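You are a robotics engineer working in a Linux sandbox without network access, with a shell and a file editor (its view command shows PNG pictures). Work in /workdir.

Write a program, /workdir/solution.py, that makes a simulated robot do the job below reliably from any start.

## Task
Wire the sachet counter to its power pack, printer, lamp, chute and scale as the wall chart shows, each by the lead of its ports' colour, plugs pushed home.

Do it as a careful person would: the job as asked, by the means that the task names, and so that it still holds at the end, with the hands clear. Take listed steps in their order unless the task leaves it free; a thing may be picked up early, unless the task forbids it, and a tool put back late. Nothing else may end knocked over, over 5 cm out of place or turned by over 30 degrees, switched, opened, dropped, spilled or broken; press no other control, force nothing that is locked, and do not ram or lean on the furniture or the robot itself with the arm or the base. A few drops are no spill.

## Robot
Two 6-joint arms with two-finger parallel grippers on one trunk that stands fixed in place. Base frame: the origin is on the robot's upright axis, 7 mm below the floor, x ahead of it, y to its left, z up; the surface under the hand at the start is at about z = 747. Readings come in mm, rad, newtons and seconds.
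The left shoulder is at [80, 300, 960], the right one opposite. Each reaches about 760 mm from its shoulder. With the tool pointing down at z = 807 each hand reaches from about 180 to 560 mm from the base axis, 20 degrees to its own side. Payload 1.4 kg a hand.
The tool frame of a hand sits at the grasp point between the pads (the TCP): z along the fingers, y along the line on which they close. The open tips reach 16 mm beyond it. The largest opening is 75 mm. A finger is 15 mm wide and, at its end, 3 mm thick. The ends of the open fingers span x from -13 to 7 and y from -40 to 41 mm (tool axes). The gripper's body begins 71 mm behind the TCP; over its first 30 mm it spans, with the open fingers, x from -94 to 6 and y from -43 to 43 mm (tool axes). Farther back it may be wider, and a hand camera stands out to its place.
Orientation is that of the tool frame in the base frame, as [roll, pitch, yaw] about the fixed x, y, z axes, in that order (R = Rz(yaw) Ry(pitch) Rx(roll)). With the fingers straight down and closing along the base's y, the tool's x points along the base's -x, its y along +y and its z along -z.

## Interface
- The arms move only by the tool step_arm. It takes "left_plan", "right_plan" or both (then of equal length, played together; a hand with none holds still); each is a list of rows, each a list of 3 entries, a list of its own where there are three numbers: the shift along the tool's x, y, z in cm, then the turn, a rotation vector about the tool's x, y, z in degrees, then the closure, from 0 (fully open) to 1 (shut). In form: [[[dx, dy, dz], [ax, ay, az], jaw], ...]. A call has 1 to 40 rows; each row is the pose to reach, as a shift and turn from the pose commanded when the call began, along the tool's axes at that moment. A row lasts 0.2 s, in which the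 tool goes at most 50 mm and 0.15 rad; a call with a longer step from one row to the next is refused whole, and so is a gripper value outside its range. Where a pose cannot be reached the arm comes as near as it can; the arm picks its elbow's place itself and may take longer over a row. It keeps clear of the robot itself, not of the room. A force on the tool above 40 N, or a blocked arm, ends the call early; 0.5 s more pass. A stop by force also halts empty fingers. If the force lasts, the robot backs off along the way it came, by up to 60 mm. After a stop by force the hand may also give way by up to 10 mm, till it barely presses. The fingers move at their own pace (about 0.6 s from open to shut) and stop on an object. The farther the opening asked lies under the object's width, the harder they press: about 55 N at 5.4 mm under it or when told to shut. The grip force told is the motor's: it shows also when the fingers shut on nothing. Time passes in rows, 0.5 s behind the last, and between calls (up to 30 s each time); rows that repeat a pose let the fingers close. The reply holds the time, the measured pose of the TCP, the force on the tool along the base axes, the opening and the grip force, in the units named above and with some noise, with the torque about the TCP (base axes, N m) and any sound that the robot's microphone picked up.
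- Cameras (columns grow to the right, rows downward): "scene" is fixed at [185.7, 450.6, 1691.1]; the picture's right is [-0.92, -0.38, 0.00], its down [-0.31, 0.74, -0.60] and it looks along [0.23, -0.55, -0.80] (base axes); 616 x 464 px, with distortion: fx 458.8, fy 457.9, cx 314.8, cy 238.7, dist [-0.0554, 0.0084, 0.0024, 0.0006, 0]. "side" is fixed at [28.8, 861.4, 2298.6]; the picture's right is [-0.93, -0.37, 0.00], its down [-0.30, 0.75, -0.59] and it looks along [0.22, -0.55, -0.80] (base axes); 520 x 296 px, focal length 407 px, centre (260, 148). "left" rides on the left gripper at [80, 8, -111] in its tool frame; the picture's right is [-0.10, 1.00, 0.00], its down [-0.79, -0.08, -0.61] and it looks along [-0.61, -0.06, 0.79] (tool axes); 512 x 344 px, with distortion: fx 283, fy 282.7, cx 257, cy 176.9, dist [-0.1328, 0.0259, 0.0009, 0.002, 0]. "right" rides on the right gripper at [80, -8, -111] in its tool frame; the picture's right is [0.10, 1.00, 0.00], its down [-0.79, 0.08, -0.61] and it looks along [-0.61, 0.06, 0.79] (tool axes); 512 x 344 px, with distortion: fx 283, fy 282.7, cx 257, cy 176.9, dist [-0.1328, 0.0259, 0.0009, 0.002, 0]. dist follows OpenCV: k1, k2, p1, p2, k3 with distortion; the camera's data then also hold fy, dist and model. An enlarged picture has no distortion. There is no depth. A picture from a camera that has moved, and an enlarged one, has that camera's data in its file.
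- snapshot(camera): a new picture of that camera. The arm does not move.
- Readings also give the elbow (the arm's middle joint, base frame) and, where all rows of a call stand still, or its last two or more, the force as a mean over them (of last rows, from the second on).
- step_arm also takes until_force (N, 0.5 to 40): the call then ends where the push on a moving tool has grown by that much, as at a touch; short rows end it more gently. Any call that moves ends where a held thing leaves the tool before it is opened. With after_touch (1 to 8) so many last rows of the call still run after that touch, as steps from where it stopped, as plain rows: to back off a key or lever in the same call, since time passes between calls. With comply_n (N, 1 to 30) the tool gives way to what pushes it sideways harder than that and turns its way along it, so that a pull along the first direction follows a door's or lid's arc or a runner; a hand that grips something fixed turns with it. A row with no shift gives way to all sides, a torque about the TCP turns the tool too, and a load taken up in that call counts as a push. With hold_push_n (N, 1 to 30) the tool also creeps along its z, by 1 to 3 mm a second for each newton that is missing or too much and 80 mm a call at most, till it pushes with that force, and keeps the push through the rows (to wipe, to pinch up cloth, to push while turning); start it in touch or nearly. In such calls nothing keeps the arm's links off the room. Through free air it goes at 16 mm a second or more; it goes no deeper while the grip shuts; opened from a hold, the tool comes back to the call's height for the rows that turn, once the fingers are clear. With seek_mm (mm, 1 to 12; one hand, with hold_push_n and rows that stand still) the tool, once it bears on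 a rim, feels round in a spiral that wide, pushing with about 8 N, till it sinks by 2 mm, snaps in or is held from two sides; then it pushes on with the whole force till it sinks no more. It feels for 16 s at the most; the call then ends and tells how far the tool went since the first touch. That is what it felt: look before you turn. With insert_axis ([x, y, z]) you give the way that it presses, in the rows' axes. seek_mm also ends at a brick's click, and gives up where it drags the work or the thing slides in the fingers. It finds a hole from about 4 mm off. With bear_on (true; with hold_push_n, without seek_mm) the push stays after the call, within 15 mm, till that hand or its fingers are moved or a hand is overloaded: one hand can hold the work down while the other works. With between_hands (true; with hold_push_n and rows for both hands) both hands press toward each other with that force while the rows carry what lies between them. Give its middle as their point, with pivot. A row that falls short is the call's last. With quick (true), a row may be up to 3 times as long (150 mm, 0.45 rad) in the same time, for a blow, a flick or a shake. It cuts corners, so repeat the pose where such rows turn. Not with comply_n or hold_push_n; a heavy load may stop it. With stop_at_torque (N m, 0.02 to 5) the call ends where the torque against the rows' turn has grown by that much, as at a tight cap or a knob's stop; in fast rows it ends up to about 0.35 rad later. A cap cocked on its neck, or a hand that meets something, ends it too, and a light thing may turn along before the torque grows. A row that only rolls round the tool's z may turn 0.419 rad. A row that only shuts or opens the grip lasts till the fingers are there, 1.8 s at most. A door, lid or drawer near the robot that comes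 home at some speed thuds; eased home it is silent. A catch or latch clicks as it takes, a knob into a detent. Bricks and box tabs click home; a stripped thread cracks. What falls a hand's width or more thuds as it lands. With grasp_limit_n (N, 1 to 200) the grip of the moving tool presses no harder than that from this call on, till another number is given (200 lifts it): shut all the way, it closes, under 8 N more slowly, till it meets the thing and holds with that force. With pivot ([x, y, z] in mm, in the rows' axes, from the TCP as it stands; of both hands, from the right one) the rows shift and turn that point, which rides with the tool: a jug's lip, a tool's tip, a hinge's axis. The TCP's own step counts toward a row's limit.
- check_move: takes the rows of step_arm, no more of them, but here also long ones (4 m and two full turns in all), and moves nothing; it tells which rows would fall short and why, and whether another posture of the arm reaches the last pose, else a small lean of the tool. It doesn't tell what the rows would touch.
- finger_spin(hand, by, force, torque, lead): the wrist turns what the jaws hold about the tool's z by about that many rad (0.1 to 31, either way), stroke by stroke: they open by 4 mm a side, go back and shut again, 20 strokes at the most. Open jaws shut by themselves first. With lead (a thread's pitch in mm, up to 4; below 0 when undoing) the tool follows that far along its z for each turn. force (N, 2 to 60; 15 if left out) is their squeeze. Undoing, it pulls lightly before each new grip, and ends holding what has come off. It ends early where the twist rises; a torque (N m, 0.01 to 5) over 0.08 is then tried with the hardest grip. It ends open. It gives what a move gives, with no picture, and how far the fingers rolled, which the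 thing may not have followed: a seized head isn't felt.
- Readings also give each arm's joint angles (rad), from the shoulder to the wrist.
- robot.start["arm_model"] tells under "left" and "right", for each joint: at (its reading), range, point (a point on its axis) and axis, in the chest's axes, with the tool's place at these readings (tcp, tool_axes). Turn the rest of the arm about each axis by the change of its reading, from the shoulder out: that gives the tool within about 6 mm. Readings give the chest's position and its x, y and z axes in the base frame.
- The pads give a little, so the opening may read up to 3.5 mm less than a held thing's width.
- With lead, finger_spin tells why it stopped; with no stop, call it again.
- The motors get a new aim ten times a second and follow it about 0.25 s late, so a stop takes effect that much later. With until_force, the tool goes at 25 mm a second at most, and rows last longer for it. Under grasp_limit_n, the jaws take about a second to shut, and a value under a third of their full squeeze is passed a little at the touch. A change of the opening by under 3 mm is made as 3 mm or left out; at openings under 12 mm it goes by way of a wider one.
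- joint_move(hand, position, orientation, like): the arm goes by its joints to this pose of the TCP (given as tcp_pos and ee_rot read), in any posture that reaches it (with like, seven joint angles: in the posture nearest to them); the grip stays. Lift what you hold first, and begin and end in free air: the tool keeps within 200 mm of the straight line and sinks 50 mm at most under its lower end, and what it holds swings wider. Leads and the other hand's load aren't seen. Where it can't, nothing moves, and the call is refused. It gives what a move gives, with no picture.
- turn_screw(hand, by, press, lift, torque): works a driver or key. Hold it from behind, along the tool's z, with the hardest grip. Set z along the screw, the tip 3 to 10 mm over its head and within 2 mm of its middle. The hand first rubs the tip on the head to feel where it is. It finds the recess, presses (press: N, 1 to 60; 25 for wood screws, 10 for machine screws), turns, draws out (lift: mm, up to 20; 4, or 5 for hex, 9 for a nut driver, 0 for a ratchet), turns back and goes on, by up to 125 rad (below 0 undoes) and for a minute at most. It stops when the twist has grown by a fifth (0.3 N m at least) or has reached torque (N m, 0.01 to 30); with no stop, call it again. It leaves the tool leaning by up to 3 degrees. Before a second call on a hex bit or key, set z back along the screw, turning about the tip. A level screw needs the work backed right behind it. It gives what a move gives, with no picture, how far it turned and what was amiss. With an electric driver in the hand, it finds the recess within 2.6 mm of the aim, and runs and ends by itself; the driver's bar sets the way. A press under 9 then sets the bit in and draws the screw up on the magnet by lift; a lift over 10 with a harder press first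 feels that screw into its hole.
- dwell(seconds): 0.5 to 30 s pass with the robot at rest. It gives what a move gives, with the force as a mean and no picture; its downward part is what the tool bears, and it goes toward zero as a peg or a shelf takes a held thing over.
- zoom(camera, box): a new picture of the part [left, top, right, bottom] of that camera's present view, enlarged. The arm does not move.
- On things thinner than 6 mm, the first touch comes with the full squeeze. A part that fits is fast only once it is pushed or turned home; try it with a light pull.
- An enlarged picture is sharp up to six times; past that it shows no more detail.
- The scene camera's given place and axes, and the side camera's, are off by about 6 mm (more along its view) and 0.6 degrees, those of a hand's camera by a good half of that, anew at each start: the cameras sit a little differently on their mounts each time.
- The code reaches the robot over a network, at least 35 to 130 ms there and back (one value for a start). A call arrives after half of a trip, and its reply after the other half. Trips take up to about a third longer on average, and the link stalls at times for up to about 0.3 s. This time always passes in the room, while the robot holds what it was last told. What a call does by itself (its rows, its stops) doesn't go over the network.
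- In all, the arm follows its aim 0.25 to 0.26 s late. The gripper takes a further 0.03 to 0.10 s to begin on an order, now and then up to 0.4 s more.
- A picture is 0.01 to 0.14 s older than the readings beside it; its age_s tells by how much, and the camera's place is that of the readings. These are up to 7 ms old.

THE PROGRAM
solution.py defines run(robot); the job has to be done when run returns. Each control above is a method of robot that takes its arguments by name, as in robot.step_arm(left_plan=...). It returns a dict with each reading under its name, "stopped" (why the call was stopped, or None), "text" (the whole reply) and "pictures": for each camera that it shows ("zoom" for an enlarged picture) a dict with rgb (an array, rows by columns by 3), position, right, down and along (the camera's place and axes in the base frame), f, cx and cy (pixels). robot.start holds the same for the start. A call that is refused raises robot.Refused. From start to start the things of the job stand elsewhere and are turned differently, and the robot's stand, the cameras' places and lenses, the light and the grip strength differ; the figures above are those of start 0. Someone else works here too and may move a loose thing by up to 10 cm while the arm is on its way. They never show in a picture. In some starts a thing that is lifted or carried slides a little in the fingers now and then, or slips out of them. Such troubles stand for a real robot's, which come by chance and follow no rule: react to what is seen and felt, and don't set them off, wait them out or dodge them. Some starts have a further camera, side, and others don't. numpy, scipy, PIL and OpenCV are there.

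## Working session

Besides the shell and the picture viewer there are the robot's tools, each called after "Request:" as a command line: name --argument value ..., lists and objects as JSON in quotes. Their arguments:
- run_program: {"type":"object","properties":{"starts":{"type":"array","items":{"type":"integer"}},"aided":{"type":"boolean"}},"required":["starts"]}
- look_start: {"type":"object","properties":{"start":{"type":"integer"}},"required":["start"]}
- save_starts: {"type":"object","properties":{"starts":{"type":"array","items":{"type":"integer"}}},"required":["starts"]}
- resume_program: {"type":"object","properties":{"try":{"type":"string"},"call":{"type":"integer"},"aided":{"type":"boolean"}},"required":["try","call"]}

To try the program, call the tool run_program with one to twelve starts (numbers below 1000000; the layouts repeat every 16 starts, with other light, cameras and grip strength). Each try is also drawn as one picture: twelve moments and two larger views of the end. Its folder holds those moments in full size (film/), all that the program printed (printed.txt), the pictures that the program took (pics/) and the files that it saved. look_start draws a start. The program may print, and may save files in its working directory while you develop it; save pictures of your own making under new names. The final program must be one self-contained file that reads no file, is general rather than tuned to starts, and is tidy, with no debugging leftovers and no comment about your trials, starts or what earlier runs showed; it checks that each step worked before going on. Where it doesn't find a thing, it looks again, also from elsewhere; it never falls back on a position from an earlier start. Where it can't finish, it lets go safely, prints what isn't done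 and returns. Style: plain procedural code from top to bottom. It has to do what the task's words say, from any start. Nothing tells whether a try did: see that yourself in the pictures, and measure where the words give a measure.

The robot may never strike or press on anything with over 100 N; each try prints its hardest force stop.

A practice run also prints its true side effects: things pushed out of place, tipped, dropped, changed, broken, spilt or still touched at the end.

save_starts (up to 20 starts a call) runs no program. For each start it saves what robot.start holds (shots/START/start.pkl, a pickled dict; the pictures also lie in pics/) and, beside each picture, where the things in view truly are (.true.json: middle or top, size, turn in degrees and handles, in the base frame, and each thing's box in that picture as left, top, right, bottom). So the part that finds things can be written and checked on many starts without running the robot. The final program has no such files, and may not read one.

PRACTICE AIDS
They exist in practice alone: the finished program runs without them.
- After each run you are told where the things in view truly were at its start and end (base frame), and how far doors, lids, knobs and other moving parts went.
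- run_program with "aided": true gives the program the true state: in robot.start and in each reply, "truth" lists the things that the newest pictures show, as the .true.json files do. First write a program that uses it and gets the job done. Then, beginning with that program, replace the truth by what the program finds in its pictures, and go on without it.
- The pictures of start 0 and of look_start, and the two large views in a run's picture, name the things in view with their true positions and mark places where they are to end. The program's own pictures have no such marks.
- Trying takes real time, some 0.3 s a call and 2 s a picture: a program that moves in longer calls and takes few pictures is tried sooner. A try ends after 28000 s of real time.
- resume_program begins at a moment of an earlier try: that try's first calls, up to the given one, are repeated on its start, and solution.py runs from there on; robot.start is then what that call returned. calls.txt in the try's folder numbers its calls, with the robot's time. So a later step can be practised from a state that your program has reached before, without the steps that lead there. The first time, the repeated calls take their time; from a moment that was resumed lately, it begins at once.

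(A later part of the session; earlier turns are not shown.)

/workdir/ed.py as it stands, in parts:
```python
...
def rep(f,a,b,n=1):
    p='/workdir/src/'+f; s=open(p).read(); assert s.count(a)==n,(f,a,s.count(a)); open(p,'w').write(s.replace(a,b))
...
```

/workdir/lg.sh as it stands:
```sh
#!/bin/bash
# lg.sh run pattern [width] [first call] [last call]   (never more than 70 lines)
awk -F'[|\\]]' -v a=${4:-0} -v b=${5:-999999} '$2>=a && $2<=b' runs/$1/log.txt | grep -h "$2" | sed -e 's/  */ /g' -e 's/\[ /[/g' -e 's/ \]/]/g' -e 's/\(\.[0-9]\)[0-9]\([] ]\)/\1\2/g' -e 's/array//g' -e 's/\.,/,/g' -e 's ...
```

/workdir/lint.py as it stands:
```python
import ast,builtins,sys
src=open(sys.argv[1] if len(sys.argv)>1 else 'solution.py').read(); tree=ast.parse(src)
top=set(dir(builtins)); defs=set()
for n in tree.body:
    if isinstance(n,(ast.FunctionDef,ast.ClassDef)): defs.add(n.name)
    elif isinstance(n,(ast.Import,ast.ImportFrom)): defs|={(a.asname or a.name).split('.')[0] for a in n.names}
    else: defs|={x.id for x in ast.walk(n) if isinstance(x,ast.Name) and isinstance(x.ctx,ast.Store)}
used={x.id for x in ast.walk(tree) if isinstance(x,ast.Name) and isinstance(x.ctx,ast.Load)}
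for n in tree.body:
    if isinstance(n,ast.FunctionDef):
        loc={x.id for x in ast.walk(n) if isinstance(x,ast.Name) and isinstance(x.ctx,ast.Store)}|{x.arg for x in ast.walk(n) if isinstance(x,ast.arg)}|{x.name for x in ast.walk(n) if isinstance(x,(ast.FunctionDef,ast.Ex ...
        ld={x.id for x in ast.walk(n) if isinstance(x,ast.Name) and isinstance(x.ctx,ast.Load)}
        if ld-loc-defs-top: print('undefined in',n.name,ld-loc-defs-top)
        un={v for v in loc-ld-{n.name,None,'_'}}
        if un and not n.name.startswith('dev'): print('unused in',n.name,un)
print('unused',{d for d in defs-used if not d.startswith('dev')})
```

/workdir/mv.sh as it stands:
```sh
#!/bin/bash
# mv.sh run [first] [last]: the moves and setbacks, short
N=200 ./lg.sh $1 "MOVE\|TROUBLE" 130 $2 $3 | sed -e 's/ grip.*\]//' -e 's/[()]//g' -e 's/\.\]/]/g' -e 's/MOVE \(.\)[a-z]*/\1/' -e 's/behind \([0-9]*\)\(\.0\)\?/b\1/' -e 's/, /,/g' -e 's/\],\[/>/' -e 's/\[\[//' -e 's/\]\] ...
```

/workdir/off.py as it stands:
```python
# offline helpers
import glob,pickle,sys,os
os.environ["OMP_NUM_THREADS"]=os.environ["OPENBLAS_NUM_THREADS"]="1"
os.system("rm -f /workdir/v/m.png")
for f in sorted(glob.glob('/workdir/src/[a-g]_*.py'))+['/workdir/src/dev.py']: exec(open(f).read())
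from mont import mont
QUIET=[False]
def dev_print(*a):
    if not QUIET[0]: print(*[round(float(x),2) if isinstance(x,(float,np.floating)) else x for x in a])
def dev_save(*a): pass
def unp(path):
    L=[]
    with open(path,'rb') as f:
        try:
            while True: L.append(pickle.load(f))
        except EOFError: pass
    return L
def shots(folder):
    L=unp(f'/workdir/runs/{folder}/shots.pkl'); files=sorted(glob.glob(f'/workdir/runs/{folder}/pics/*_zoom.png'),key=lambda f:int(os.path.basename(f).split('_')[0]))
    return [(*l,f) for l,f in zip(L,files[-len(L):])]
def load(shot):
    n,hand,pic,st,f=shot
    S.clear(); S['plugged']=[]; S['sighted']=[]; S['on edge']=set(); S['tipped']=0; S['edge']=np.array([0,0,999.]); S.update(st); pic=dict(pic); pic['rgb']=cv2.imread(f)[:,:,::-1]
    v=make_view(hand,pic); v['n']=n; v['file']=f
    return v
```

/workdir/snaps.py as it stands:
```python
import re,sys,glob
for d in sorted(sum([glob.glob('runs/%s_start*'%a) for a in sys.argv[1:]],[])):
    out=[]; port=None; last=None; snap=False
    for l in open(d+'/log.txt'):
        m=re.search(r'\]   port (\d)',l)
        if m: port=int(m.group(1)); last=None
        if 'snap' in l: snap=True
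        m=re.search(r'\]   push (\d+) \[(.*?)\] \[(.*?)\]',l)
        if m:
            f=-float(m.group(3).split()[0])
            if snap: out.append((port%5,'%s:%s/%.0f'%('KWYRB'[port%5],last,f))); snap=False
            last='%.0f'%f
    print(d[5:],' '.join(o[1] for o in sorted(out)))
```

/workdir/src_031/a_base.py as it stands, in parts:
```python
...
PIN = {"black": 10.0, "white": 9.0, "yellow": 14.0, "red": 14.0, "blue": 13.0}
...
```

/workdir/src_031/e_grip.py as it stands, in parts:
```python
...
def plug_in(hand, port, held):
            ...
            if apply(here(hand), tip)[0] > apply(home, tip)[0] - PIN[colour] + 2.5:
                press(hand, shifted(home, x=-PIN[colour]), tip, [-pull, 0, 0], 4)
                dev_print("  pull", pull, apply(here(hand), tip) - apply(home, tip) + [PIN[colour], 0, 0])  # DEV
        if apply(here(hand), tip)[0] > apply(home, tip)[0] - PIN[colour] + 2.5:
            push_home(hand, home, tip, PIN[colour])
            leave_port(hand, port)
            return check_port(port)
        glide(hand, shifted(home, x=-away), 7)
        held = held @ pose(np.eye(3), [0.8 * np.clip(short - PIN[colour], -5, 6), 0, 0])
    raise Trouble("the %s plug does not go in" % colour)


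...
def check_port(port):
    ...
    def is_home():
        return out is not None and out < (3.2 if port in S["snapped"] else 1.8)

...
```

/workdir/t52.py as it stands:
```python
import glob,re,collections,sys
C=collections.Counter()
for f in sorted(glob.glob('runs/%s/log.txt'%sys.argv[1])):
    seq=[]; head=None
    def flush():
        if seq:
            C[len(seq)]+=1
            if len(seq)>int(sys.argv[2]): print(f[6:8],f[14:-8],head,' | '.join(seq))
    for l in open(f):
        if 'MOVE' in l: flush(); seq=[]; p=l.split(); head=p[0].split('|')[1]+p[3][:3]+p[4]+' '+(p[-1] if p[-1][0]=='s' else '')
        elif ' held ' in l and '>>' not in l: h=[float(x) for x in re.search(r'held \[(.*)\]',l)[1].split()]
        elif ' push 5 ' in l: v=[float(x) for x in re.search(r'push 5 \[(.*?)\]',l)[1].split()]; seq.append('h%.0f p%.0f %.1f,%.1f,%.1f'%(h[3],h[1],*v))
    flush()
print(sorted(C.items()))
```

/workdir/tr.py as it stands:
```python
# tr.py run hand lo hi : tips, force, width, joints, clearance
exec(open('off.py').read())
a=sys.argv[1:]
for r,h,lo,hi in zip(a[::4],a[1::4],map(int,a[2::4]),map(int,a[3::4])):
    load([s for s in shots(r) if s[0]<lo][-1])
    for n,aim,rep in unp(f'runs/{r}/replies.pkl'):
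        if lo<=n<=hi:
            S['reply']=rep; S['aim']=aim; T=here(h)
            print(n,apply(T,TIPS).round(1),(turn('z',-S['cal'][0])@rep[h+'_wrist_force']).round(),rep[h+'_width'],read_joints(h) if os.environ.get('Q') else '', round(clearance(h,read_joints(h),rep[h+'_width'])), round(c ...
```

```bash
cd /workdir && cat > sm.sh <<'E'
#!/bin/bash
for r in runs/$1_*; do echo "${r#*start} m$(grep -c MOVE $r/log.txt) snaps $(grep -c snap $r/log.txt) pops $(grep -c pop $r/log.txt) out $(grep seated $r/log.txt | tail -10 | awk '{printf "%.1f ", $4}') $(grep 'TROUBLE\|stopped' $r/log.txt | grep -v 'no lead can' | sed -e 's/^\[[0-9.]*|//' -e 's/\] TROUBLE//' -e 's/the //g' | cut -c1-40 | head -6 | tr '\n' ';')"; done
E
chmod +x sm.sh; ./sm.sh 031; python3 t52.py '031_*' 2 | cut -c1-170; ./lg.sh 031_start205 "stopped" 100; python3 snaps.py 031 | cut -c1-130
```

```text
200 m19 snaps 10 pops 0 out -2.1 1.1 0.2 -1.6 0.2 -0.3 1.2 0.4 2.0 0.2  
201 m19 snaps 10 pops 0 out -1.3 0.2 0.8 -1.4 0.8 0.7 1.6 1.2 1.4 1.2  
202 m13 snaps 10 pops 0 out 1.8 2.0 0.8 1.4 0.8 1.4 1.1 0.3 1.0 0.8  
203 m18 snaps 10 pops 0 out 2.3 1.1 1.8 1.3 0.9 0.9 1.4 -0.0 0.9 1.8  570 fingers do not hold black lead;
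204 m20 snaps 10 pops 0 out 1.5 0.7 1.3 1.3 0.9 1.0 1.6 1.1 1.5 1.4  
205 m13 snaps 10 pops 0 out -1.3 1.4 0.1 -0.6 1.2 0.8 0.9 0.2 1.2 0.8  642]    >> ['stopped in row 1 (right han;
206 m22 snaps 10 pops 0 out 1.6 0.8 -1.0 0.5 0.4 1.3 0.1 1.2 3.4 1.9  977 fingers do not hold yellow lead;1129]    >> ['stopped in row 14 (left ha;
207 m21 snaps 10 pops 0 out -1.9 1.9 0.4 1.2 0.9 -0.2 1.2 1.7 1.1 1.0  
208 m21 snaps 10 pops 0 out 2.0 0.1 -1.1 0.7 0.6 1.6 0.3 1.4 3.5 2.0  
209 m16 snaps 10 pops 0 out -1.1 0.1 0.4 -0.1 0.6 1.1 2.2 0.2 1.4 0.3  
210 m20 snaps 10 pops 0 out 2.2 0.7 1.1 -1.5 1.9 1.1 1.3 -0.0 1.0 0.3  
211 m16 snaps 10 pops 0 out 0.5 0.9 1.8 0.9 1.0 1.8 -1.2 0.2 2.6 0.8  
31 204 378]bla5  h3 p-1 -0.0,1.2,-1.0 | h3 p-1 -0.5,-0.2,-1.9 | h4 p-2 1.4,-0.3,0.6
31 204 717]whi1  h1 p4 -0.4,0.9,0.6 | h1 p2 -0.7,1.0,2.9 | h0 p-2 -1.4,2.6,-0.6 | h2 p5 1.1,2.5,0.8 | h4 p-6 3.2,1.4,-0.5
31 205 400]bla5  h1 p-0 1.6,-1.3,-1.4 | h0 p-1 0.6,-1.9,-2.0 | h-0 p-1 2.5,-1.9,0.5
31 208 136]red8 s12 h-0 p0 0.2,-1.0,-1.0 | h-3 p4 -2.6,-1.8,-3.0 | h-1 p4 3.6,-1.2,0.7
31 208 609]blu4 s-24 h5 p1 -2.8,0.1,0.1 | h4 p1 -4.3,-2.5,-2.2 | h6 p-9 -4.2,-0.4,-2.1 | h10 p-10 -0.8,-1.6,-1.2 | h14 p-1 5.4,0.6,0.9
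31 211 611]blu9  h5 p4 2.4,0.1,-0.9 | h1 p-2 -3.6,-0.1,-0.9 | h7 p-4 2.8,0.7,0.4
31 211 725]blu4  h2 p1 0.9,1.1,0.2 | h2 p-7 0.6,1.1,0.9 | h2 p-3 3.7,0.2,2.1
[(1, 97), (2, 16), (3, 5), (5, 2)]
[642] >> ['stopped in row 1 (right hand): the force on the tool passed its limit at 40 N (the readin
031_start200 K:10/12 K:14/21 W:11/11 W:13/15 Y:13/14 Y:8/10 R:16/23 R:6/11 B:12/16 B:9/16
031_start201 K:10/16 K:14/14 W:12/19 W:14/18 Y:4/13 Y:8/11 R:12/17 R:15/20 B:13/11 B:14/22
031_start202 K:11/12 K:14/15 W:12/18 W:14/22 Y:10/11 Y:13/17 R:17/18 R:8/11 B:16/17 B:17/27
031_start203 K:12/15 K:15/15 W:12/11 W:12/20 Y:6/10 Y:9/13 R:12/18 R:8/10 B:12/16 B:13/15
031_start204 K:10/9 K:14/23 W:11/17 W:12/15 Y:15/20 Y:9/11 R:12/17 R:20/26 B:13/11 B:19/27
031_start205 K:13/16 K:13/19 W:10/11 W:11/13 Y:12/15 Y:8/12 R:10/13 R:8/13 B:12/17 B:13/13
031_start206 K:11/13 K:16/19 W:13/18 W:14/14 Y:11/19 Y:12/15 R:10/12 R:8/11 B:12/17 B:14/12
031_start207 K:9/10 K:9/9 W:11/11 W:12/19 Y:10/17 Y:11/16 R:11/13 R:9/11 B:10/13 B:14/14
031_start208 K:12/18 K:15/28 W:11/14 W:13/18 Y:11/18 Y:17/20 R:13/20 R:8/10 B:15/12 B:21/26
031_start209 K:12/16 K:13/17 W:13/11 W:16/19 Y:14/17 Y:9/14 R:11/15 R:14/18 B:10/14 B:18/26
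031_start210 K:12/17 K:12/18 W:12/16 W:13/16 Y:13/17 Y:8/11 R:14/15 R:14/17 B:13/17 B:14/12
031_start211 K:11/16 K:14/14 W:10/10 W:15/15 Y:10/13 Y:16/17 R:13/13 R:8/11 B:13/18 B:20/26
```

```bash
cd /workdir && ./lg.sh 031_start206 "seated\|>>\|TROUB\|push" 200 1115 1140; python3 tr.py 031_start206 left 1124 1138;  ./lg.sh 031_start205 "MOVE\|>>\|down\|shut\|laid" 150 615 650; ./lg.sh 031_start206 "MOVE\|>>\|down\|shut\|laid" 150 950 980;  ./lg.sh 031_start203 "MOVE\|>>\|down\|shut\|laid" 150 550 572
```

```text
[1123] push 5 [7.6 -0.1 -0.6] [-6.6 0.8 0.8] [0.2 0.3 0.1]
[1124] push 9 [7.6 -0.6 -0.4] [-7.6 0.7 -1.1] [0.1 0.7 0.0]
[1125] push 13 [7.7 -0.2 -0.4] [-12.7 0.8 0.] [0.2 0.5 0.1]
[1126] push 17 [8.7 -0.0 0.1] [-14.7 -1.5 -6.2] [0.3 0.3 0.1]
[1127] push 21 [8.9 -0.5 0.0] [-19.5 -0.7 -4.2] [0.2 0.3 -0.0]
[1128] push 22 [10.2 -0.6 -1.0] [-26.2 0.1 4.1] [0.0 2.1 -0.1]
[1129] >> ['stopped in row 14 (left hand): the arm was blocked; the commanded pose is now the measured one']
[1129] push 27 [8.7 -0.5 -2.9] [2.2 -1.1 -0.1] [-0.0 5.1 -0.1]
[1135] seated 5 1.9 [1.27, 1.27, 1.26, 1.0]
1124 [-21.  295.9  -2.1] [-8.  1. -1.] 11.3  -13 -54
1125 [-20.8 296.   -2.2] [-13.   1.   0.] 11.3  -14 -76
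1126 [-19.8 295.9  -1.7] [-15.  -2.  -6.] 11.6  -15 -91
1127 [-19.7 296.2  -1.8] [-20.  -1.  -4.] 11.4  -15 -80
1128 [-18.4 296.3  -2. ] [-26.   0.   4.] 11.6  -20 -80
1129 [-23.2 296.2  -5. ] [ 2. -1. -0.] 11.6  -22 -80
1130 [-15.3 296.4  -0.4] [-0. -1.  0.] 24.5  -24 -22
1131 [-32.7 297.   43.3] [ 2.  1. -1.] 24.5  -2 2
1133 [-75.  294.5  49.3] [ 0. -1. -2.] 24.5  14 14
1137 [-253.6  347.8  253.3] [ 1. -1. -1.] 74.7  97 109
1138 [-254.2  346.2  262.6] [-1. -1. -2.] 74.7  107 109
[625] MOVE right yellow 2 behind 0 [([-244, 124, 95.])] grip [0.7 0. -0.7] 110 
[641] down [-1.4 0.3 0.0 -2.0 -3.3 -1.1]
[642] >> ['stopped in row 1 (right hand): the force on the tool passed its limit at 40 N (the readings are from after the stop); the commanded pose is
[642] shut 11.5 2.57
[969] MOVE right yellow 7 behind 105.0 [([-114, -276, -84.]), ([-150, -68, -40.])] grip [0.3 0.4 -0.9] 423 
[976] down [-0.4 0.4 0.1 -0.3 0.7 1.4]
[977] shut 0.0 0.41
[558] MOVE left black 0 behind 255.0 [([-124, 273, -105.]), ([-126, 316, -100.])] grip [-0. 0. -1.] 76 
[569] down [0.1 -0.3 0.2 0.9 0.3 4.3]
[570] shut 0.0 1.14
```

```bash
cd /workdir && python3 - <<'E'
from ed import *
rep('e_grip.py','out < (3.2 if port','out < (5 if port')
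rep('e_grip.py','np.clip(short - PIN[colour], -5, 6)','np.clip(short - PIN[colour], -2.5, 6)')
E
./mv.sh 031_start206 600 1200; B=0 SC=0.6 python3 mp.py 031_start206:760-1060
```

```text
[607] r blue 4 b0 -62,-100,50 2 
[671] l white 6 b120 -141,93,84>-162,113,40 121 
[707] l white 6 b0 -124,234,65 9 
[758] l white 1 b150 -143,-16,-86>-165,145,-60 37 
[799] l white 1 b0 -123,9,-45 1 
[853] l yellow 2 b0 -214,125,105>-190,40,120 121 
[893] r yellow 2 b0 -193,44,120 23  ! no lead can be taken as it lies
[969] r yellow 7 b105 -114,-276,-84>-150,-68,-40 423  ! MISS yellow lead
[1000] r yellow 7 b150 -117,-223,-76>-96,-37,-80 369 
[1038] r yellow 7 b0 -65,-211,-90 10 s24
```

View /workdir/v/m.png

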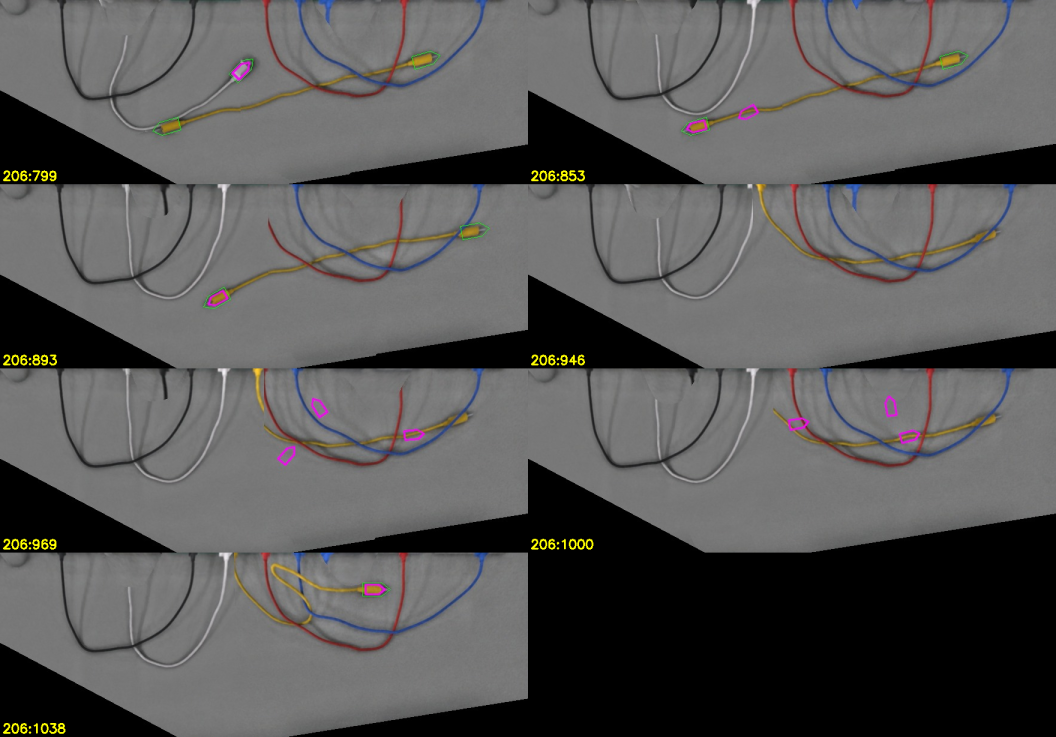

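```bash
cd /workdir && cat src/[a-f]_*.py src/dev.py > solution.py; python3 lint.py; rm -rf src_032; cp -r src src_032
```

```text
unused {'time'}
```

Request:
run_program --starts '[212,213,214,215,1000,1001,1003,1008,1010,1012,1013,1015]' --aided true

```text
start 212: the program ran to its end; ended at 1233 s after 994 calls; force stops 0; side effects: none; picture: runs/032_start212/film.png
truly, at the start (base frame, mm): black lead middle [275.0, 197.0, 739.0]; black plug middle [337.0, 383.0, 743.0], turned -54.0 degrees; black plug middle [296.0, -15.0, 743.0], turned -174.0 degrees; white lead middle [426.0, 105.0, 742.0]; white plug middle [369.0, 289.0, 743.0], turned 48.0 degrees; white plug middle [413.0, -107.0, 743.0], turned -180.0 degrees; yellow lead middle [196.0, -22.0, 738.0]; yellow plug middle [250.0, 186.0, 743.0], turned -8.0 degrees; yellow plug middle [221.0, -216.0, 743.0], turned -129.0 degrees; red lead middle [438.0, 47.0, 740.0]; red plug middle [462.0, 262.0, 743.0], turned -13.0 degrees; red plug middle [455.0, -169.0, 743.0], turned -168.0 degrees; blue lead middle [447.0, 134.0, 739.0]; blue plug middle [405.0, 347.0, 743.0], turned 13.0 degrees; blue plug middle [462.0, -81.0, 743.0], turned 174.0 degrees
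truly, at the end (base frame, mm): black lead middle [357.0, 268.0, 758.0]; black plug middle [455.0, 375.0, 776.0], turned -86.0 degrees; black plug middle [468.0, 177.0, 776.0], turned -86.0 degrees; white lead middle [356.0, 192.0, 756.0]; white plug middle [462.0, 272.0, 776.0], turned -86.0 degrees; white plug middle [471.0, 127.0, 776.0], turned -86.0 degrees; yellow lead middle [371.0, -7.0, 756.0]; yellow plug middle [476.0, 78.0, 777.0], turned -87.0 degrees; yellow plug middle [486.0, -92.0, 777.0], turned -86.0 degrees; red lead middle [405.0, -50.0, 753.0]; red plug middle [479.0, 28.0, 777.0], turned -87.0 degrees; red plug middle [492.0, -179.0, 777.0], turned -87.0 degrees; blue lead middle [408.0, -156.0, 752.0]; blue plug middle [479.0, -23.0, 777.0], turned -86.0 degrees; blue plug middle [498.0, -297.0, 777.0], turned -87.0 degrees; large check weight middle [460.0, 463.0, 769.0], turned 3.0 degrees
home 10 plugged 10 setbacks 0

start 213: the program ran to its end; ended at 1064 s after 916 calls; force stops 0; side effects: none; picture: runs/032_start213/film.png
truly, at the start (base frame, mm): black lead middle [270.0, 15.0, 746.0]; black plug middle [326.0, 224.0, 748.0], turned -14.0 degrees; black plug middle [231.0, -196.0, 748.0], turned 176.0 degrees; white lead middle [397.0, -49.0, 744.0]; white plug middle [421.0, 165.0, 748.0], turned -7.0 degrees; white plug middle [372.0, -263.0, 748.0], turned 173.0 degrees; yellow lead middle [268.0, -96.0, 745.0]; yellow plug middle [279.0, 121.0, 748.0], turned -3.0 degrees; yellow plug middle [228.0, -309.0, 748.0], turned 162.0 degrees; red lead middle [412.0, 37.0, 747.0]; red plug middle [504.0, 226.0, 748.0], turned -28.0 degrees; red plug middle [435.0, -155.0, 749.0], turned -141.0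 degrees; blue lead middle [374.0, -92.0, 745.0]; blue plug middle [369.0, 118.0, 748.0], turned 29.0 degrees; blue plug middle [285.0, -267.0, 748.0], turned 107.0 degrees; large check weight middle [528.0, 357.0, 774.0], turned -6.0 degrees
truly, at the end (base frame, mm): black lead middle [396.0, 184.0, 761.0]; black plug middle [510.0, 271.0, 782.0], turned -96.0 degrees; black plug middle [491.0, 73.0, 782.0], turned -95.0 degrees; white lead middle [384.0, 97.0, 760.0]; white plug middle [499.0, 168.0, 781.0], turned -96.0 degrees; white plug middle [485.0, 23.0, 782.0], turned -94.0 degrees; yellow lead middle [365.0, -96.0, 762.0]; yellow plug middle [483.0, -26.0, 782.0], turned -96.0 degrees; yellow plug middle [466.0, -195.0, 782.0], turned -96.0 degrees; red lead middle [364.0, -168.0, 760.0]; red plug middle [478.0, -76.0, 782.0], turned -96.0 degrees; red plug middle [458.0, -282.0, 782.0], turned -96.0 degrees; blue lead middle [369.0, -255.0, 764.0]; blue plug middle [472.0, -126.0, 782.0], turned -94.0 degrees; blue plug middle [446.0, -399.0, 782.0], turned -97.0 degrees; large check weight middle [528.0, 357.0, 774.0], turned -6.0 degrees
home 10 plugged 10 setbacks 0

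start 214: the program ran to its end; ended at 1066 s after 915 calls; force stops 0; side effects: none; picture: runs/032_start214/film.png
truly, at the start (base frame, mm): black lead middle [436.0, 150.0, 747.0]; black plug middle [407.0, 349.0, 749.0], turned -25.0 degrees; black plug middle [536.0, -37.0, 749.0], turned -146.0 degrees; white lead middle [377.0, 47.0, 748.0]; white plug middle [362.0, 240.0, 749.0], turned 6.0 degrees; white plug middle [485.0, -115.0, 749.0], turned -121.0 degrees; yellow lead middle [280.0, 48.0, 746.0]; yellow plug middle [280.0, 248.0, 749.0], turned -41.0 degrees; yellow plug middle [368.0, -147.0, 749.0], turned -145.0 degrees; red lead middle [479.0, 2.0, 746.0]; red plug middle [361.0, 181.0, 752.0], turned 44.0 degrees; red plug middle [543.0, -203.0, 749.0], turned -167.0 degrees; blue lead middle [376.0, 21.0, 745.0]; blue plug middle [333.0, 232.0, 749.0], turned 19.0 degrees; blue plug middle [411.0, -193.0, 749.0], turned -168.0 degrees; large check weight middle [438.0, 487.0, 775.0], turned 13.0 degrees
truly, at the end (base frame, mm): black lead middle [370.0, 289.0, 767.0]; black plug middle [447.0, 398.0, 783.0], turned -77.0 degrees; black plug middle [494.0, 206.0, 783.0], turned -77.0 degrees; white lead middle [386.0, 201.0, 760.0]; white plug middle [472.0, 299.0, 783.0], turned -77.0 degrees; white plug middle [506.0, 157.0, 783.0], turned -76.0 degrees; yellow lead middle [432.0, -1.0, 762.0]; yellow plug middle [520.0, 109.0, 783.0], turned -77.0 degrees; yellow plug middle [559.0, -56.0, 783.0], turned -76.0 degrees; red lead middle [452.0, -65.0, 761.0]; red plug middle [531.0, 61.0, 783.0], turned -77.0 degrees; red plug middle [578.0, -141.0, 783.0], turned -76.0 degrees; blue lead middle [487.0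, -147.0, 766.0]; blue plug middle [542.0, 12.0, 782.0], turned -76.0 degrees; blue plug middle [606.0, -256.0, 783.0], turned -77.0 degrees; large check weight middle [438.0, 487.0, 775.0], turned 13.0 degrees
home 10 plugged 10 setbacks 0

start 215: the program ran to its end; ended at 3119 s after 2619 calls; force stops 0; side effects: none; picture: runs/032_start215/film.png
truly, at the start (base frame, mm): black lead middle [423.0, 242.0, 753.0]; black plug middle [415.0, 429.0, 755.0], turned 53.0 degrees; black plug middle [317.0, 62.0, 755.0], turned 142.0 degrees; white lead middle [394.0, 228.0, 752.0]; white plug middle [376.0, 422.0, 755.0], turned -21.0 degrees; white plug middle [450.0, 38.0, 755.0], turned -174.0 degrees; yellow lead middle [246.0, 99.0, 751.0]; yellow plug middle [291.0, 270.0, 755.0], turned -64.0 degrees; yellow plug middle [350.0, -77.0, 755.0], turned -126.0 degrees; red lead middle [493.0, 92.0, 751.0]; red plug middle [494.0, 308.0, 755.0], turned -4.0 degrees; red plug middle [548.0, -115.0, 755.0], turned -153.0 degrees; blue lead middle [375.0, 150.0, 751.0]; blue plug middle [289.0, 341.0, 755.0], turned 43.0 degrees; blue plug middle [433.0, -53.0, 755.0], turned -142.0 degrees; large check weight middle [457.0, 573.0, 780.0], turned 9.0 degrees
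truly, at the end (base frame, mm): black lead middle [373.0, 375.0, 769.0]; black plug middle [461.0, 485.0, 788.0], turned -80.0 degrees; black plug middle [490.0, 289.0, 788.0], turned -82.0 degrees; white lead middle [384.0, 284.0, 763.0]; white plug middle [476.0, 383.0, 788.0], turned -80.0 degrees; white plug middle [498.0, 239.0, 788.0], turned -80.0 degrees; yellow lead middle [411.0, 94.0, 768.0]; yellow plug middle [508.0, 191.0, 788.0], turned -82.0 degrees; yellow plug middle [534.0, 23.0, 788.0], turned -81.0 degrees; red lead middle [428.0, 31.0, 768.0]; red plug middle [516.0, 141.0, 788.0], turned -81.0 degrees; red plug middle [547.0, -63.0, 788.0], turned -82.0 degrees; blue lead middle [402.0, -120.0, 765.0]; blue plug middle [302.0, 13.0, 759.0], turned -20.0 degrees; blue plug middle [564.0, -180.0, 788.0], turned -82.0 degrees; large check weight middle [457.0, 573.0, 780.0], turned 9.0 degrees
home 9 plugged 9 setbacks 19

start 1000: the program ran to its end; ended at 1243 s after 1046 calls; force stops 0; side effects: none; picture: runs/032_start1000/film.png
truly, at the start (base frame, mm): black lead middle [398.0, 79.0, 742.0]; black plug middle [350.0, 282.0, 745.0], turned 43.0 degrees; black plug middle [396.0, -135.0, 745.0], turned 174.0 degrees; white lead middle [383.0, 79.0, 741.0]; white plug middle [396.0, 294.0, 745.0], turned -3.0 degrees; white plug middle [371.0, -136.0, 745.0], turned 177.0 degrees; yellow lead middle [218.0, -87.0, 742.0]; yellow plug middle [269.0, 107.0, 745.0], turned -38.0 degrees; yellow plug middle [289.0, -280.0, 745.0], turned -152.0 degrees; red lead middle [451.0, -81.0, 742.0]; red plug middle [438.0, 136.0, 745.0], turned 0.0 degrees; red plug middle [432.0, -293.0, 745.0], turned 158.0 degrees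; blue lead middle [381.0, -59.0, 744.0]; blue plug middle [328.0, 112.0, 746.0], turned 61.0 degrees; blue plug middle [382.0, -265.0, 745.0], turned -162.0 degrees; large check weight middle [420.0, 395.0, 771.0], turned 7.0 degrees
truly, at the end (base frame, mm): black lead middle [331.0, 209.0, 757.0]; black plug middle [422.0, 307.0, 779.0], turned -83.0 degrees; black plug middle [445.0, 110.0, 779.0], turned -83.0 degrees; white lead middle [333.0, 124.0, 756.0]; white plug middle [434.0, 204.0, 779.0], turned -83.0 degrees; white plug middle [451.0, 61.0, 778.0], turned -83.0 degrees; yellow lead middle [362.0, -95.0, 760.0]; yellow plug middle [460.0, 11.0, 779.0], turned -83.0 degrees; yellow plug middle [480.0, -158.0, 779.0], turned -83.0 degrees; red lead middle [388.0, -178.0, 759.0]; red plug middle [466.0, -38.0, 779.0], turned -83.0 degrees; red plug middle [491.0, -244.0, 779.0], turned -83.0 degrees; blue lead middle [396.0, -235.0, 761.0]; blue plug middle [471.0, -88.0, 779.0], turned -83.0 degrees; blue plug middle [504.0, -361.0, 779.0], turned -84.0 degrees; large check weight middle [420.0, 395.0, 771.0], turned 7.0 degrees
home 10 plugged 10 setbacks 2

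start 1001: the program ran to its end; ended at 1233 s after 995 calls; force stops 0; side effects: none; picture: runs/032_start1001/film.png
truly, at the start (base frame, mm): black lead middle [373.0, 165.0, 738.0]; black plug middle [377.0, 362.0, 742.0], turned 36.0 degrees; black plug middle [297.0, -33.0, 742.0], turned 162.0 degrees; white lead middle [398.0, 125.0, 740.0]; white plug middle [448.0, 331.0, 742.0], turned -12.0 degrees; white plug middle [427.0, -74.0, 742.0], turned -138.0 degrees; yellow lead middle [283.0, 36.0, 738.0]; yellow plug middle [305.0, 247.0, 742.0], turned -8.0 degrees; yellow plug middle [357.0, -152.0, 742.0], turned -134.0 degrees; red lead middle [485.0, 174.0, 739.0]; red plug middle [482.0, 388.0, 742.0], turned 1.0 degrees; red plug middle [429.0, -29.0, 742.0], turned 152.0 degrees; blue lead middle [489.0, 42.0, 738.0]; blue plug middle [468.0, 258.0, 742.0], turned 6.0 degrees; blue plug middle [510.0, -175.0, 742.0], turned -174.0 degrees
truly, at the end (base frame, mm): black lead middle [381.0, 328.0, 756.0]; black plug middle [475.0, 435.0, 775.0], turned -84.0 degrees; black plug middle [495.0, 238.0, 776.0], turned -84.0 degrees; white lead middle [382.0, 254.0, 754.0]; white plug middle [485.0, 333.0, 775.0], turned -85.0 degrees; white plug middle [499.0, 188.0, 775.0], turned -84.0 degrees; yellow lead middle [406.0, 43.0, 755.0]; yellow plug middle [507.0, 139.0, 775.0], turned -84.0 degrees; yellow plug middle [523.0, -30.0, 776.0], turned -84.0 degrees; red lead middle [416.0, -22.0, 755.0]; red plug middle [512.0, 89.0, 776.0], turned -85.0 degrees; red plug middle [532.0, -117.0, 776.0], turned -84.0 degrees; blue lead middle [449.0, -119.0, 753.0]; blue plug middle [516.0, 39.0, 775.0], turned -84.0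 degrees; blue plug middle [543.0, -234.0, 776.0], turned -85.0 degrees; large check weight middle [476.0, 524.0, 768.0], turned 6.0 degrees
home 10 plugged 10 setbacks 0

start 1003: the program ran to its end; ended at 1336 s after 1148 calls; force stops 0; side effects: none; picture: runs/032_start1003/film.png
truly, at the start (base frame, mm): black lead middle [384.0, 93.0, 746.0]; black plug middle [364.0, 287.0, 749.0], turned -18.0 degrees; black plug middle [351.0, -115.0, 750.0], turned 157.0 degrees; white lead middle [438.0, 28.0, 745.0]; white plug middle [438.0, 221.0, 750.0], turned -29.0 degrees; white plug middle [419.0, -183.0, 749.0], turned 162.0 degrees; yellow lead middle [281.0, -45.0, 745.0]; yellow plug middle [312.0, -260.0, 749.0], turned -170.0 degrees; red lead middle [503.0, -73.0, 745.0]; red plug middle [506.0, 145.0, 749.0], turned -1.0 degrees; red plug middle [501.0, -291.0, 749.0], turned 178.0 degrees; blue lead middle [380.0, -7.0, 746.0]; blue plug middle [408.0, 208.0, 750.0], turned -12.0 degrees; blue plug middle [374.0, -224.0, 749.0], turned -180.0 degrees; large check weight middle [511.0, 410.0, 775.0], turned 2.0 degrees; large check weight middle [510.0, 464.0, 775.0], turned 2.0 degrees
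truly, at the end (base frame, mm): black lead middle [418.0, 216.0, 764.0]; black plug middle [505.0, 322.0, 782.0], turned -88.0 degrees; black plug middle [512.0, 124.0, 783.0], turned -88.0 degrees; white lead middle [407.0, 149.0, 762.0]; white plug middle [508.0, 219.0, 783.0], turned -90.0 degrees; white plug middle [513.0, 74.0, 783.0], turned -88.0 degrees; yellow lead middle [408.0, -66.0, 762.0]; yellow plug middle [516.0, 24.0, 783.0], turned -88.0 degrees; yellow plug middle [523.0, -146.0, 782.0], turned -88.0 degrees; red lead middle [417.0, -131.0, 761.0]; red plug middle [519.0, -26.0, 783.0], turned -88.0 degrees; red plug middle [526.0, -233.0, 783.0], turned -88.0 degrees; blue lead middle [431.0, -211.0, 764.0]; blue plug middle [520.0, -76.0, 783.0], turned -88.0 degrees; blue plug middle [529.0, -350.0, 782.0], turned -90.0 degrees; large check weight middle [511.0, 410.0, 775.0], turned 2.0 degrees
home 10 plugged 10 setbacks 2

start 1008: the program ran to its end; ended at 1339 s after 1167 calls; force stops 0; side effects: none; picture: runs/032_start1008/film.png
truly, at the start (base frame, mm): black lead middle [291.0, 24.0, 750.0]; black plug middle [366.0, 216.0, 753.0], turned -2.0 degrees; black plug middle [212.0, -173.0, 753.0], turned 161.0 degrees; white lead middle [375.0, 27.0, 749.0]; white plug middle [389.0, 238.0, 753.0], turned 11.0 degrees; white plug middle [320.0, -181.0, 753.0], turned 169.0 degrees; yellow lead middle [230.0, -98.0, 750.0]; yellow plug middle [181.0, -308.0, 753.0], turned 180.0 degrees; red lead middle [397.0, -138.0, 749.0]; red plug middle [445.0, 74.0, 753.0], turned -13.0 degrees; red plug middle [375.0, -354.0, 753.0], turned -180.0 degrees; blue lead middle [286.0, -120.0, 749.0]; blue plug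 middle [343.0, 85.0, 753.0], turned -8.0 degrees; blue plug middle [281.0, -327.0, 753.0], turned -162.0 degrees; large check weight middle [531.0, 323.0, 779.0], turned -12.0 degrees; large check weight middle [541.0, 376.0, 779.0], turned -12.0 degrees
truly, at the end (base frame, mm): black lead middle [392.0, 179.0, 765.0]; black plug middle [503.0, 239.0, 787.0], turned -101.0 degrees; black plug middle [464.0, 45.0, 787.0], turned -101.0 degrees; white lead middle [361.0, 85.0, 766.0]; white plug middle [483.0, 138.0, 787.0], turned -102.0 degrees; white plug middle [454.0, -4.0, 787.0], turned -101.0 degrees; yellow lead middle [321.0, -124.0, 767.0]; yellow plug middle [446.0, -54.0, 787.0], turned -102.0 degrees; yellow plug middle [412.0, -220.0, 787.0], turned -101.0 degrees; red lead middle [320.0, -190.0, 766.0]; red plug middle [436.0, -103.0, 787.0], turned -101.0 degrees; red plug middle [394.0, -306.0, 787.0], turned -102.0 degrees; blue lead middle [307.0, -268.0, 766.0]; blue plug middle [425.0, -152.0, 787.0], turned -101.0 degrees; blue plug middle [370.0, -421.0, 787.0], turned -103.0 degrees; large check weight middle [531.0, 323.0, 779.0], turned -12.0 degrees
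home 10 plugged 10 setbacks 0

start 1010: the program ran to its end; ended at 1238 s after 1021 calls; force stops 1, the hardest at 40 N; side effects: none; picture: runs/032_start1010/film.png
truly, at the start (base frame, mm): black lead middle [414.0, 50.0, 742.0]; black plug middle [360.0, 251.0, 746.0], turned 32.0 degrees; black plug middle [403.0, -163.0, 746.0], turned 171.0 degrees; white lead middle [454.0, -104.0, 742.0]; white plug middle [450.0, 110.0, 746.0], turned -4.0 degrees; yellow lead middle [198.0, -87.0, 742.0]; yellow plug middle [252.0, 112.0, 746.0], turned -27.0 degrees; yellow plug middle [266.0, -274.0, 746.0], turned -144.0 degrees; red lead middle [468.0, -16.0, 744.0]; red plug middle [483.0, 201.0, 746.0], turned -1.0 degrees; red plug middle [426.0, -229.0, 746.0], turned 162.0 degrees; blue lead middle [358.0, -74.0, 742.0]; blue plug middle [402.0, 131.0, 746.0], turned -6.0 degrees; blue plug middle [397.0, -270.0, 746.0], turned -147.0 degrees; large check weight middle [490.0, 376.0, 771.0], turned -1.0 degrees; large check weight middle [491.0, 430.0, 771.0], turned -1.0 degrees
truly, at the end (base frame, mm): black lead middle [372.0, 190.0, 760.0]; black plug middle [479.0, 288.0, 780.0], turned -91.0 degrees; black plug middle [475.0, 90.0, 779.0], turned -91.0 degrees; white lead middle [365.0, 116.0, 758.0]; white plug middle [477.0, 185.0, 779.0], turned -92.0 degrees; white plug middle [473.0, 40.0, 779.0], turned -90.0 degrees; yellow lead middle [365.0, -96.0, 759.0]; yellow plug middle [476.0, -10.0, 780.0], turned -91.0 degrees; yellow plug middle [472.0, -180.0, 779.0], turned -91.0 degrees; red lead middle [367.0, -158.0, 758.0]; red plug middle [474.0, -60.0, 779.0], turned -91.0 degrees; red plug middle [469.0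, -267.0, 779.0], turned -91.0 degrees; blue lead middle [382.0, -256.0, 764.0]; blue plug middle [473.0, -110.0, 780.0], turned -90.0 degrees; blue plug middle [467.0, -385.0, 779.0], turned -92.0 degrees; large check weight middle [490.0, 376.0, 771.0], turned -1.0 degrees
home 10 plugged 10 setbacks 1

start 1012: the program ran to its end; ended at 1041 s after 901 calls; force stops 0; side effects: none; picture: runs/032_start1012/film.png
truly, at the start (base frame, mm): black lead middle [275.0, 197.0, 739.0]; black plug middle [337.0, 383.0, 743.0], turned -54.0 degrees; black plug middle [296.0, -15.0, 743.0], turned -174.0 degrees; white lead middle [426.0, 105.0, 742.0]; white plug middle [369.0, 289.0, 743.0], turned 48.0 degrees; white plug middle [413.0, -107.0, 743.0], turned -180.0 degrees; yellow lead middle [196.0, -22.0, 738.0]; yellow plug middle [250.0, 186.0, 743.0], turned -8.0 degrees; yellow plug middle [221.0, -216.0, 743.0], turned -129.0 degrees; red lead middle [438.0, 47.0, 740.0]; red plug middle [462.0, 262.0, 743.0], turned -13.0 degrees; red plug middle [455.0, -169.0, 743.0], turned -168.0 degrees; blue lead middle [447.0, 134.0, 739.0]; blue plug middle [405.0, 347.0, 743.0], turned 13.0 degrees; blue plug middle [462.0, -81.0, 743.0], turned 174.0 degrees; large check weight middle [460.0, 463.0, 769.0], turned 3.0 degrees
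truly, at the end (base frame, mm): black lead middle [357.0, 268.0, 758.0]; black plug middle [456.0, 375.0, 777.0], turned -86.0 degrees; black plug middle [467.0, 177.0, 777.0], turned -87.0 degrees; white lead middle [356.0, 194.0, 755.0]; white plug middle [462.0, 272.0, 776.0], turned -87.0 degrees; white plug middle [470.0, 127.0, 776.0], turned -86.0 degrees; yellow lead middle [370.0, -9.0, 757.0]; yellow plug middle [476.0, 77.0, 777.0], turned -86.0 degrees; yellow plug middle [487.0, -92.0, 777.0], turned -86.0 degrees; red lead middle [380.0, -78.0, 755.0]; red plug middle [479.0, 28.0, 777.0], turned -87.0 degrees; red plug middle [492.0, -179.0, 777.0], turned -86.0 degrees; blue lead middle [401.0, -174.0, 760.0]; blue plug middle [482.0, -23.0, 777.0], turned -86.0 degrees; blue plug middle [497.0, -296.0, 776.0], turned -89.0 degrees; large check weight middle [460.0, 463.0, 769.0], turned 3.0 degrees
home 10 plugged 10 setbacks 0

start 1013: the program ran to its end; ended at 862 s after 740 calls; force stops 0; side effects: none; picture: runs/032_start1013/film.png
truly, at the start (base frame, mm): black lead middle [270.0, 15.0, 746.0]; black plug middle [326.0, 224.0, 748.0], turned -14.0 degrees; black plug middle [231.0, -196.0, 748.0], turned 176.0 degrees; white lead middle [397.0, -49.0, 744.0]; white plug middle [421.0, 165.0, 748.0], turned -7.0 degrees; white plug middle [372.0, -263.0, 748.0], turned 173.0 degrees; yellow lead middle [268.0, -96.0, 745.0]; yellow plug middle [279.0, 121.0, 748.0], turned -3.0 degrees; red lead middle [412.0, 37.0, 747.0]; red plug middle [504.0, 226.0, 748.0], turned -28.0 degrees; red plug middle [435.0, -155.0, 749.0], turned -141.0 degrees; blue lead middle [374.0, -92.0, 745.0]; blue plug middle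 [369.0, 118.0, 748.0], turned 29.0 degrees; blue plug middle [285.0, -267.0, 748.0], turned 107.0 degrees; large check weight middle [528.0, 357.0, 774.0], turned -6.0 degrees; large check weight middle [533.0, 411.0, 774.0], turned -6.0 degrees
truly, at the end (base frame, mm): black lead middle [396.0, 183.0, 763.0]; black plug middle [510.0, 270.0, 782.0], turned -95.0 degrees; black plug middle [490.0, 73.0, 783.0], turned -97.0 degrees; white lead middle [383.0, 106.0, 760.0]; white plug middle [499.0, 169.0, 781.0], turned -97.0 degrees; white plug middle [484.0, 23.0, 781.0], turned -94.0 degrees; yellow lead middle [366.0, -96.0, 762.0]; yellow plug middle [483.0, -26.0, 782.0], turned -96.0 degrees; yellow plug middle [467.0, -195.0, 782.0], turned -96.0 degrees; red lead middle [363.0, -172.0, 761.0]; red plug middle [477.0, -76.0, 782.0], turned -96.0 degrees; red plug middle [458.0, -282.0, 782.0], turned -96.0 degrees; blue lead middle [368.0, -253.0, 765.0]; blue plug middle [473.0, -126.0, 782.0], turned -95.0 degrees; blue plug middle [446.0, -399.0, 782.0], turned -96.0 degrees; large check weight middle [528.0, 357.0, 774.0], turned -6.0 degrees
home 10 plugged 10 setbacks 0

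start 1015: the program ran to its end; ended at 1060 s after 886 calls; force stops 0; side effects: none; picture: runs/032_start1015/film.png
truly, at the start (base frame, mm): black lead middle [423.0, 242.0, 753.0]; black plug middle [415.0, 429.0, 755.0], turned 53.0 degrees; black plug middle [317.0, 62.0, 755.0], turned 142.0 degrees; white lead middle [394.0, 228.0, 752.0]; white plug middle [376.0, 422.0, 755.0], turned -21.0 degrees; white plug middle [450.0, 38.0, 755.0], turned -174.0 degrees; yellow lead middle [246.0, 99.0, 751.0]; yellow plug middle [291.0, 270.0, 755.0], turned -64.0 degrees; yellow plug middle [350.0, -77.0, 755.0], turned -126.0 degrees; red lead middle [493.0, 92.0, 751.0]; red plug middle [494.0, 308.0, 755.0], turned -4.0 degrees; red plug middle [548.0, -115.0, 755.0], turned -153.0 degrees; blue lead middle [375.0, 150.0, 751.0]; blue plug middle [289.0, 341.0, 755.0], turned 43.0 degrees; blue plug middle [433.0, -53.0, 755.0], turned -142.0 degrees; large check weight middle [457.0, 573.0, 780.0], turned 9.0 degrees
truly, at the end (base frame, mm): black lead middle [373.0, 377.0, 767.0]; black plug middle [461.0, 485.0, 789.0], turned -81.0 degrees; black plug middle [491.0, 289.0, 788.0], turned -81.0 degrees; white lead middle [379.0, 295.0, 767.0]; white plug middle [476.0, 383.0, 788.0], turned -82.0 degrees; white plug middle [498.0, 239.0, 788.0], turned -81.0 degrees; yellow lead middle [411.0, 96.0, 768.0]; yellow plug middle [508.0, 191.0, 789.0], turned -81.0 degrees; yellow plug middle [534.0, 23.0, 788.0], turned -81.0 degrees; red lead middle [444.0, 30.0, 766.0]; red plug middle [516.0, 141.0, 788.0], turned -81.0 degrees; red plug middle [547.0, -63.0, 788.0], turned -81.0 degrees; blue lead middle [455.0,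 -53.0, 766.0]; blue plug middle [523.0, 92.0, 788.0], turned -81.0 degrees; blue plug middle [564.0, -180.0, 788.0], turned -81.0 degrees; large check weight middle [457.0, 573.0, 780.0], turned 9.0 degrees
home 10 plugged 10 setbacks 0
```

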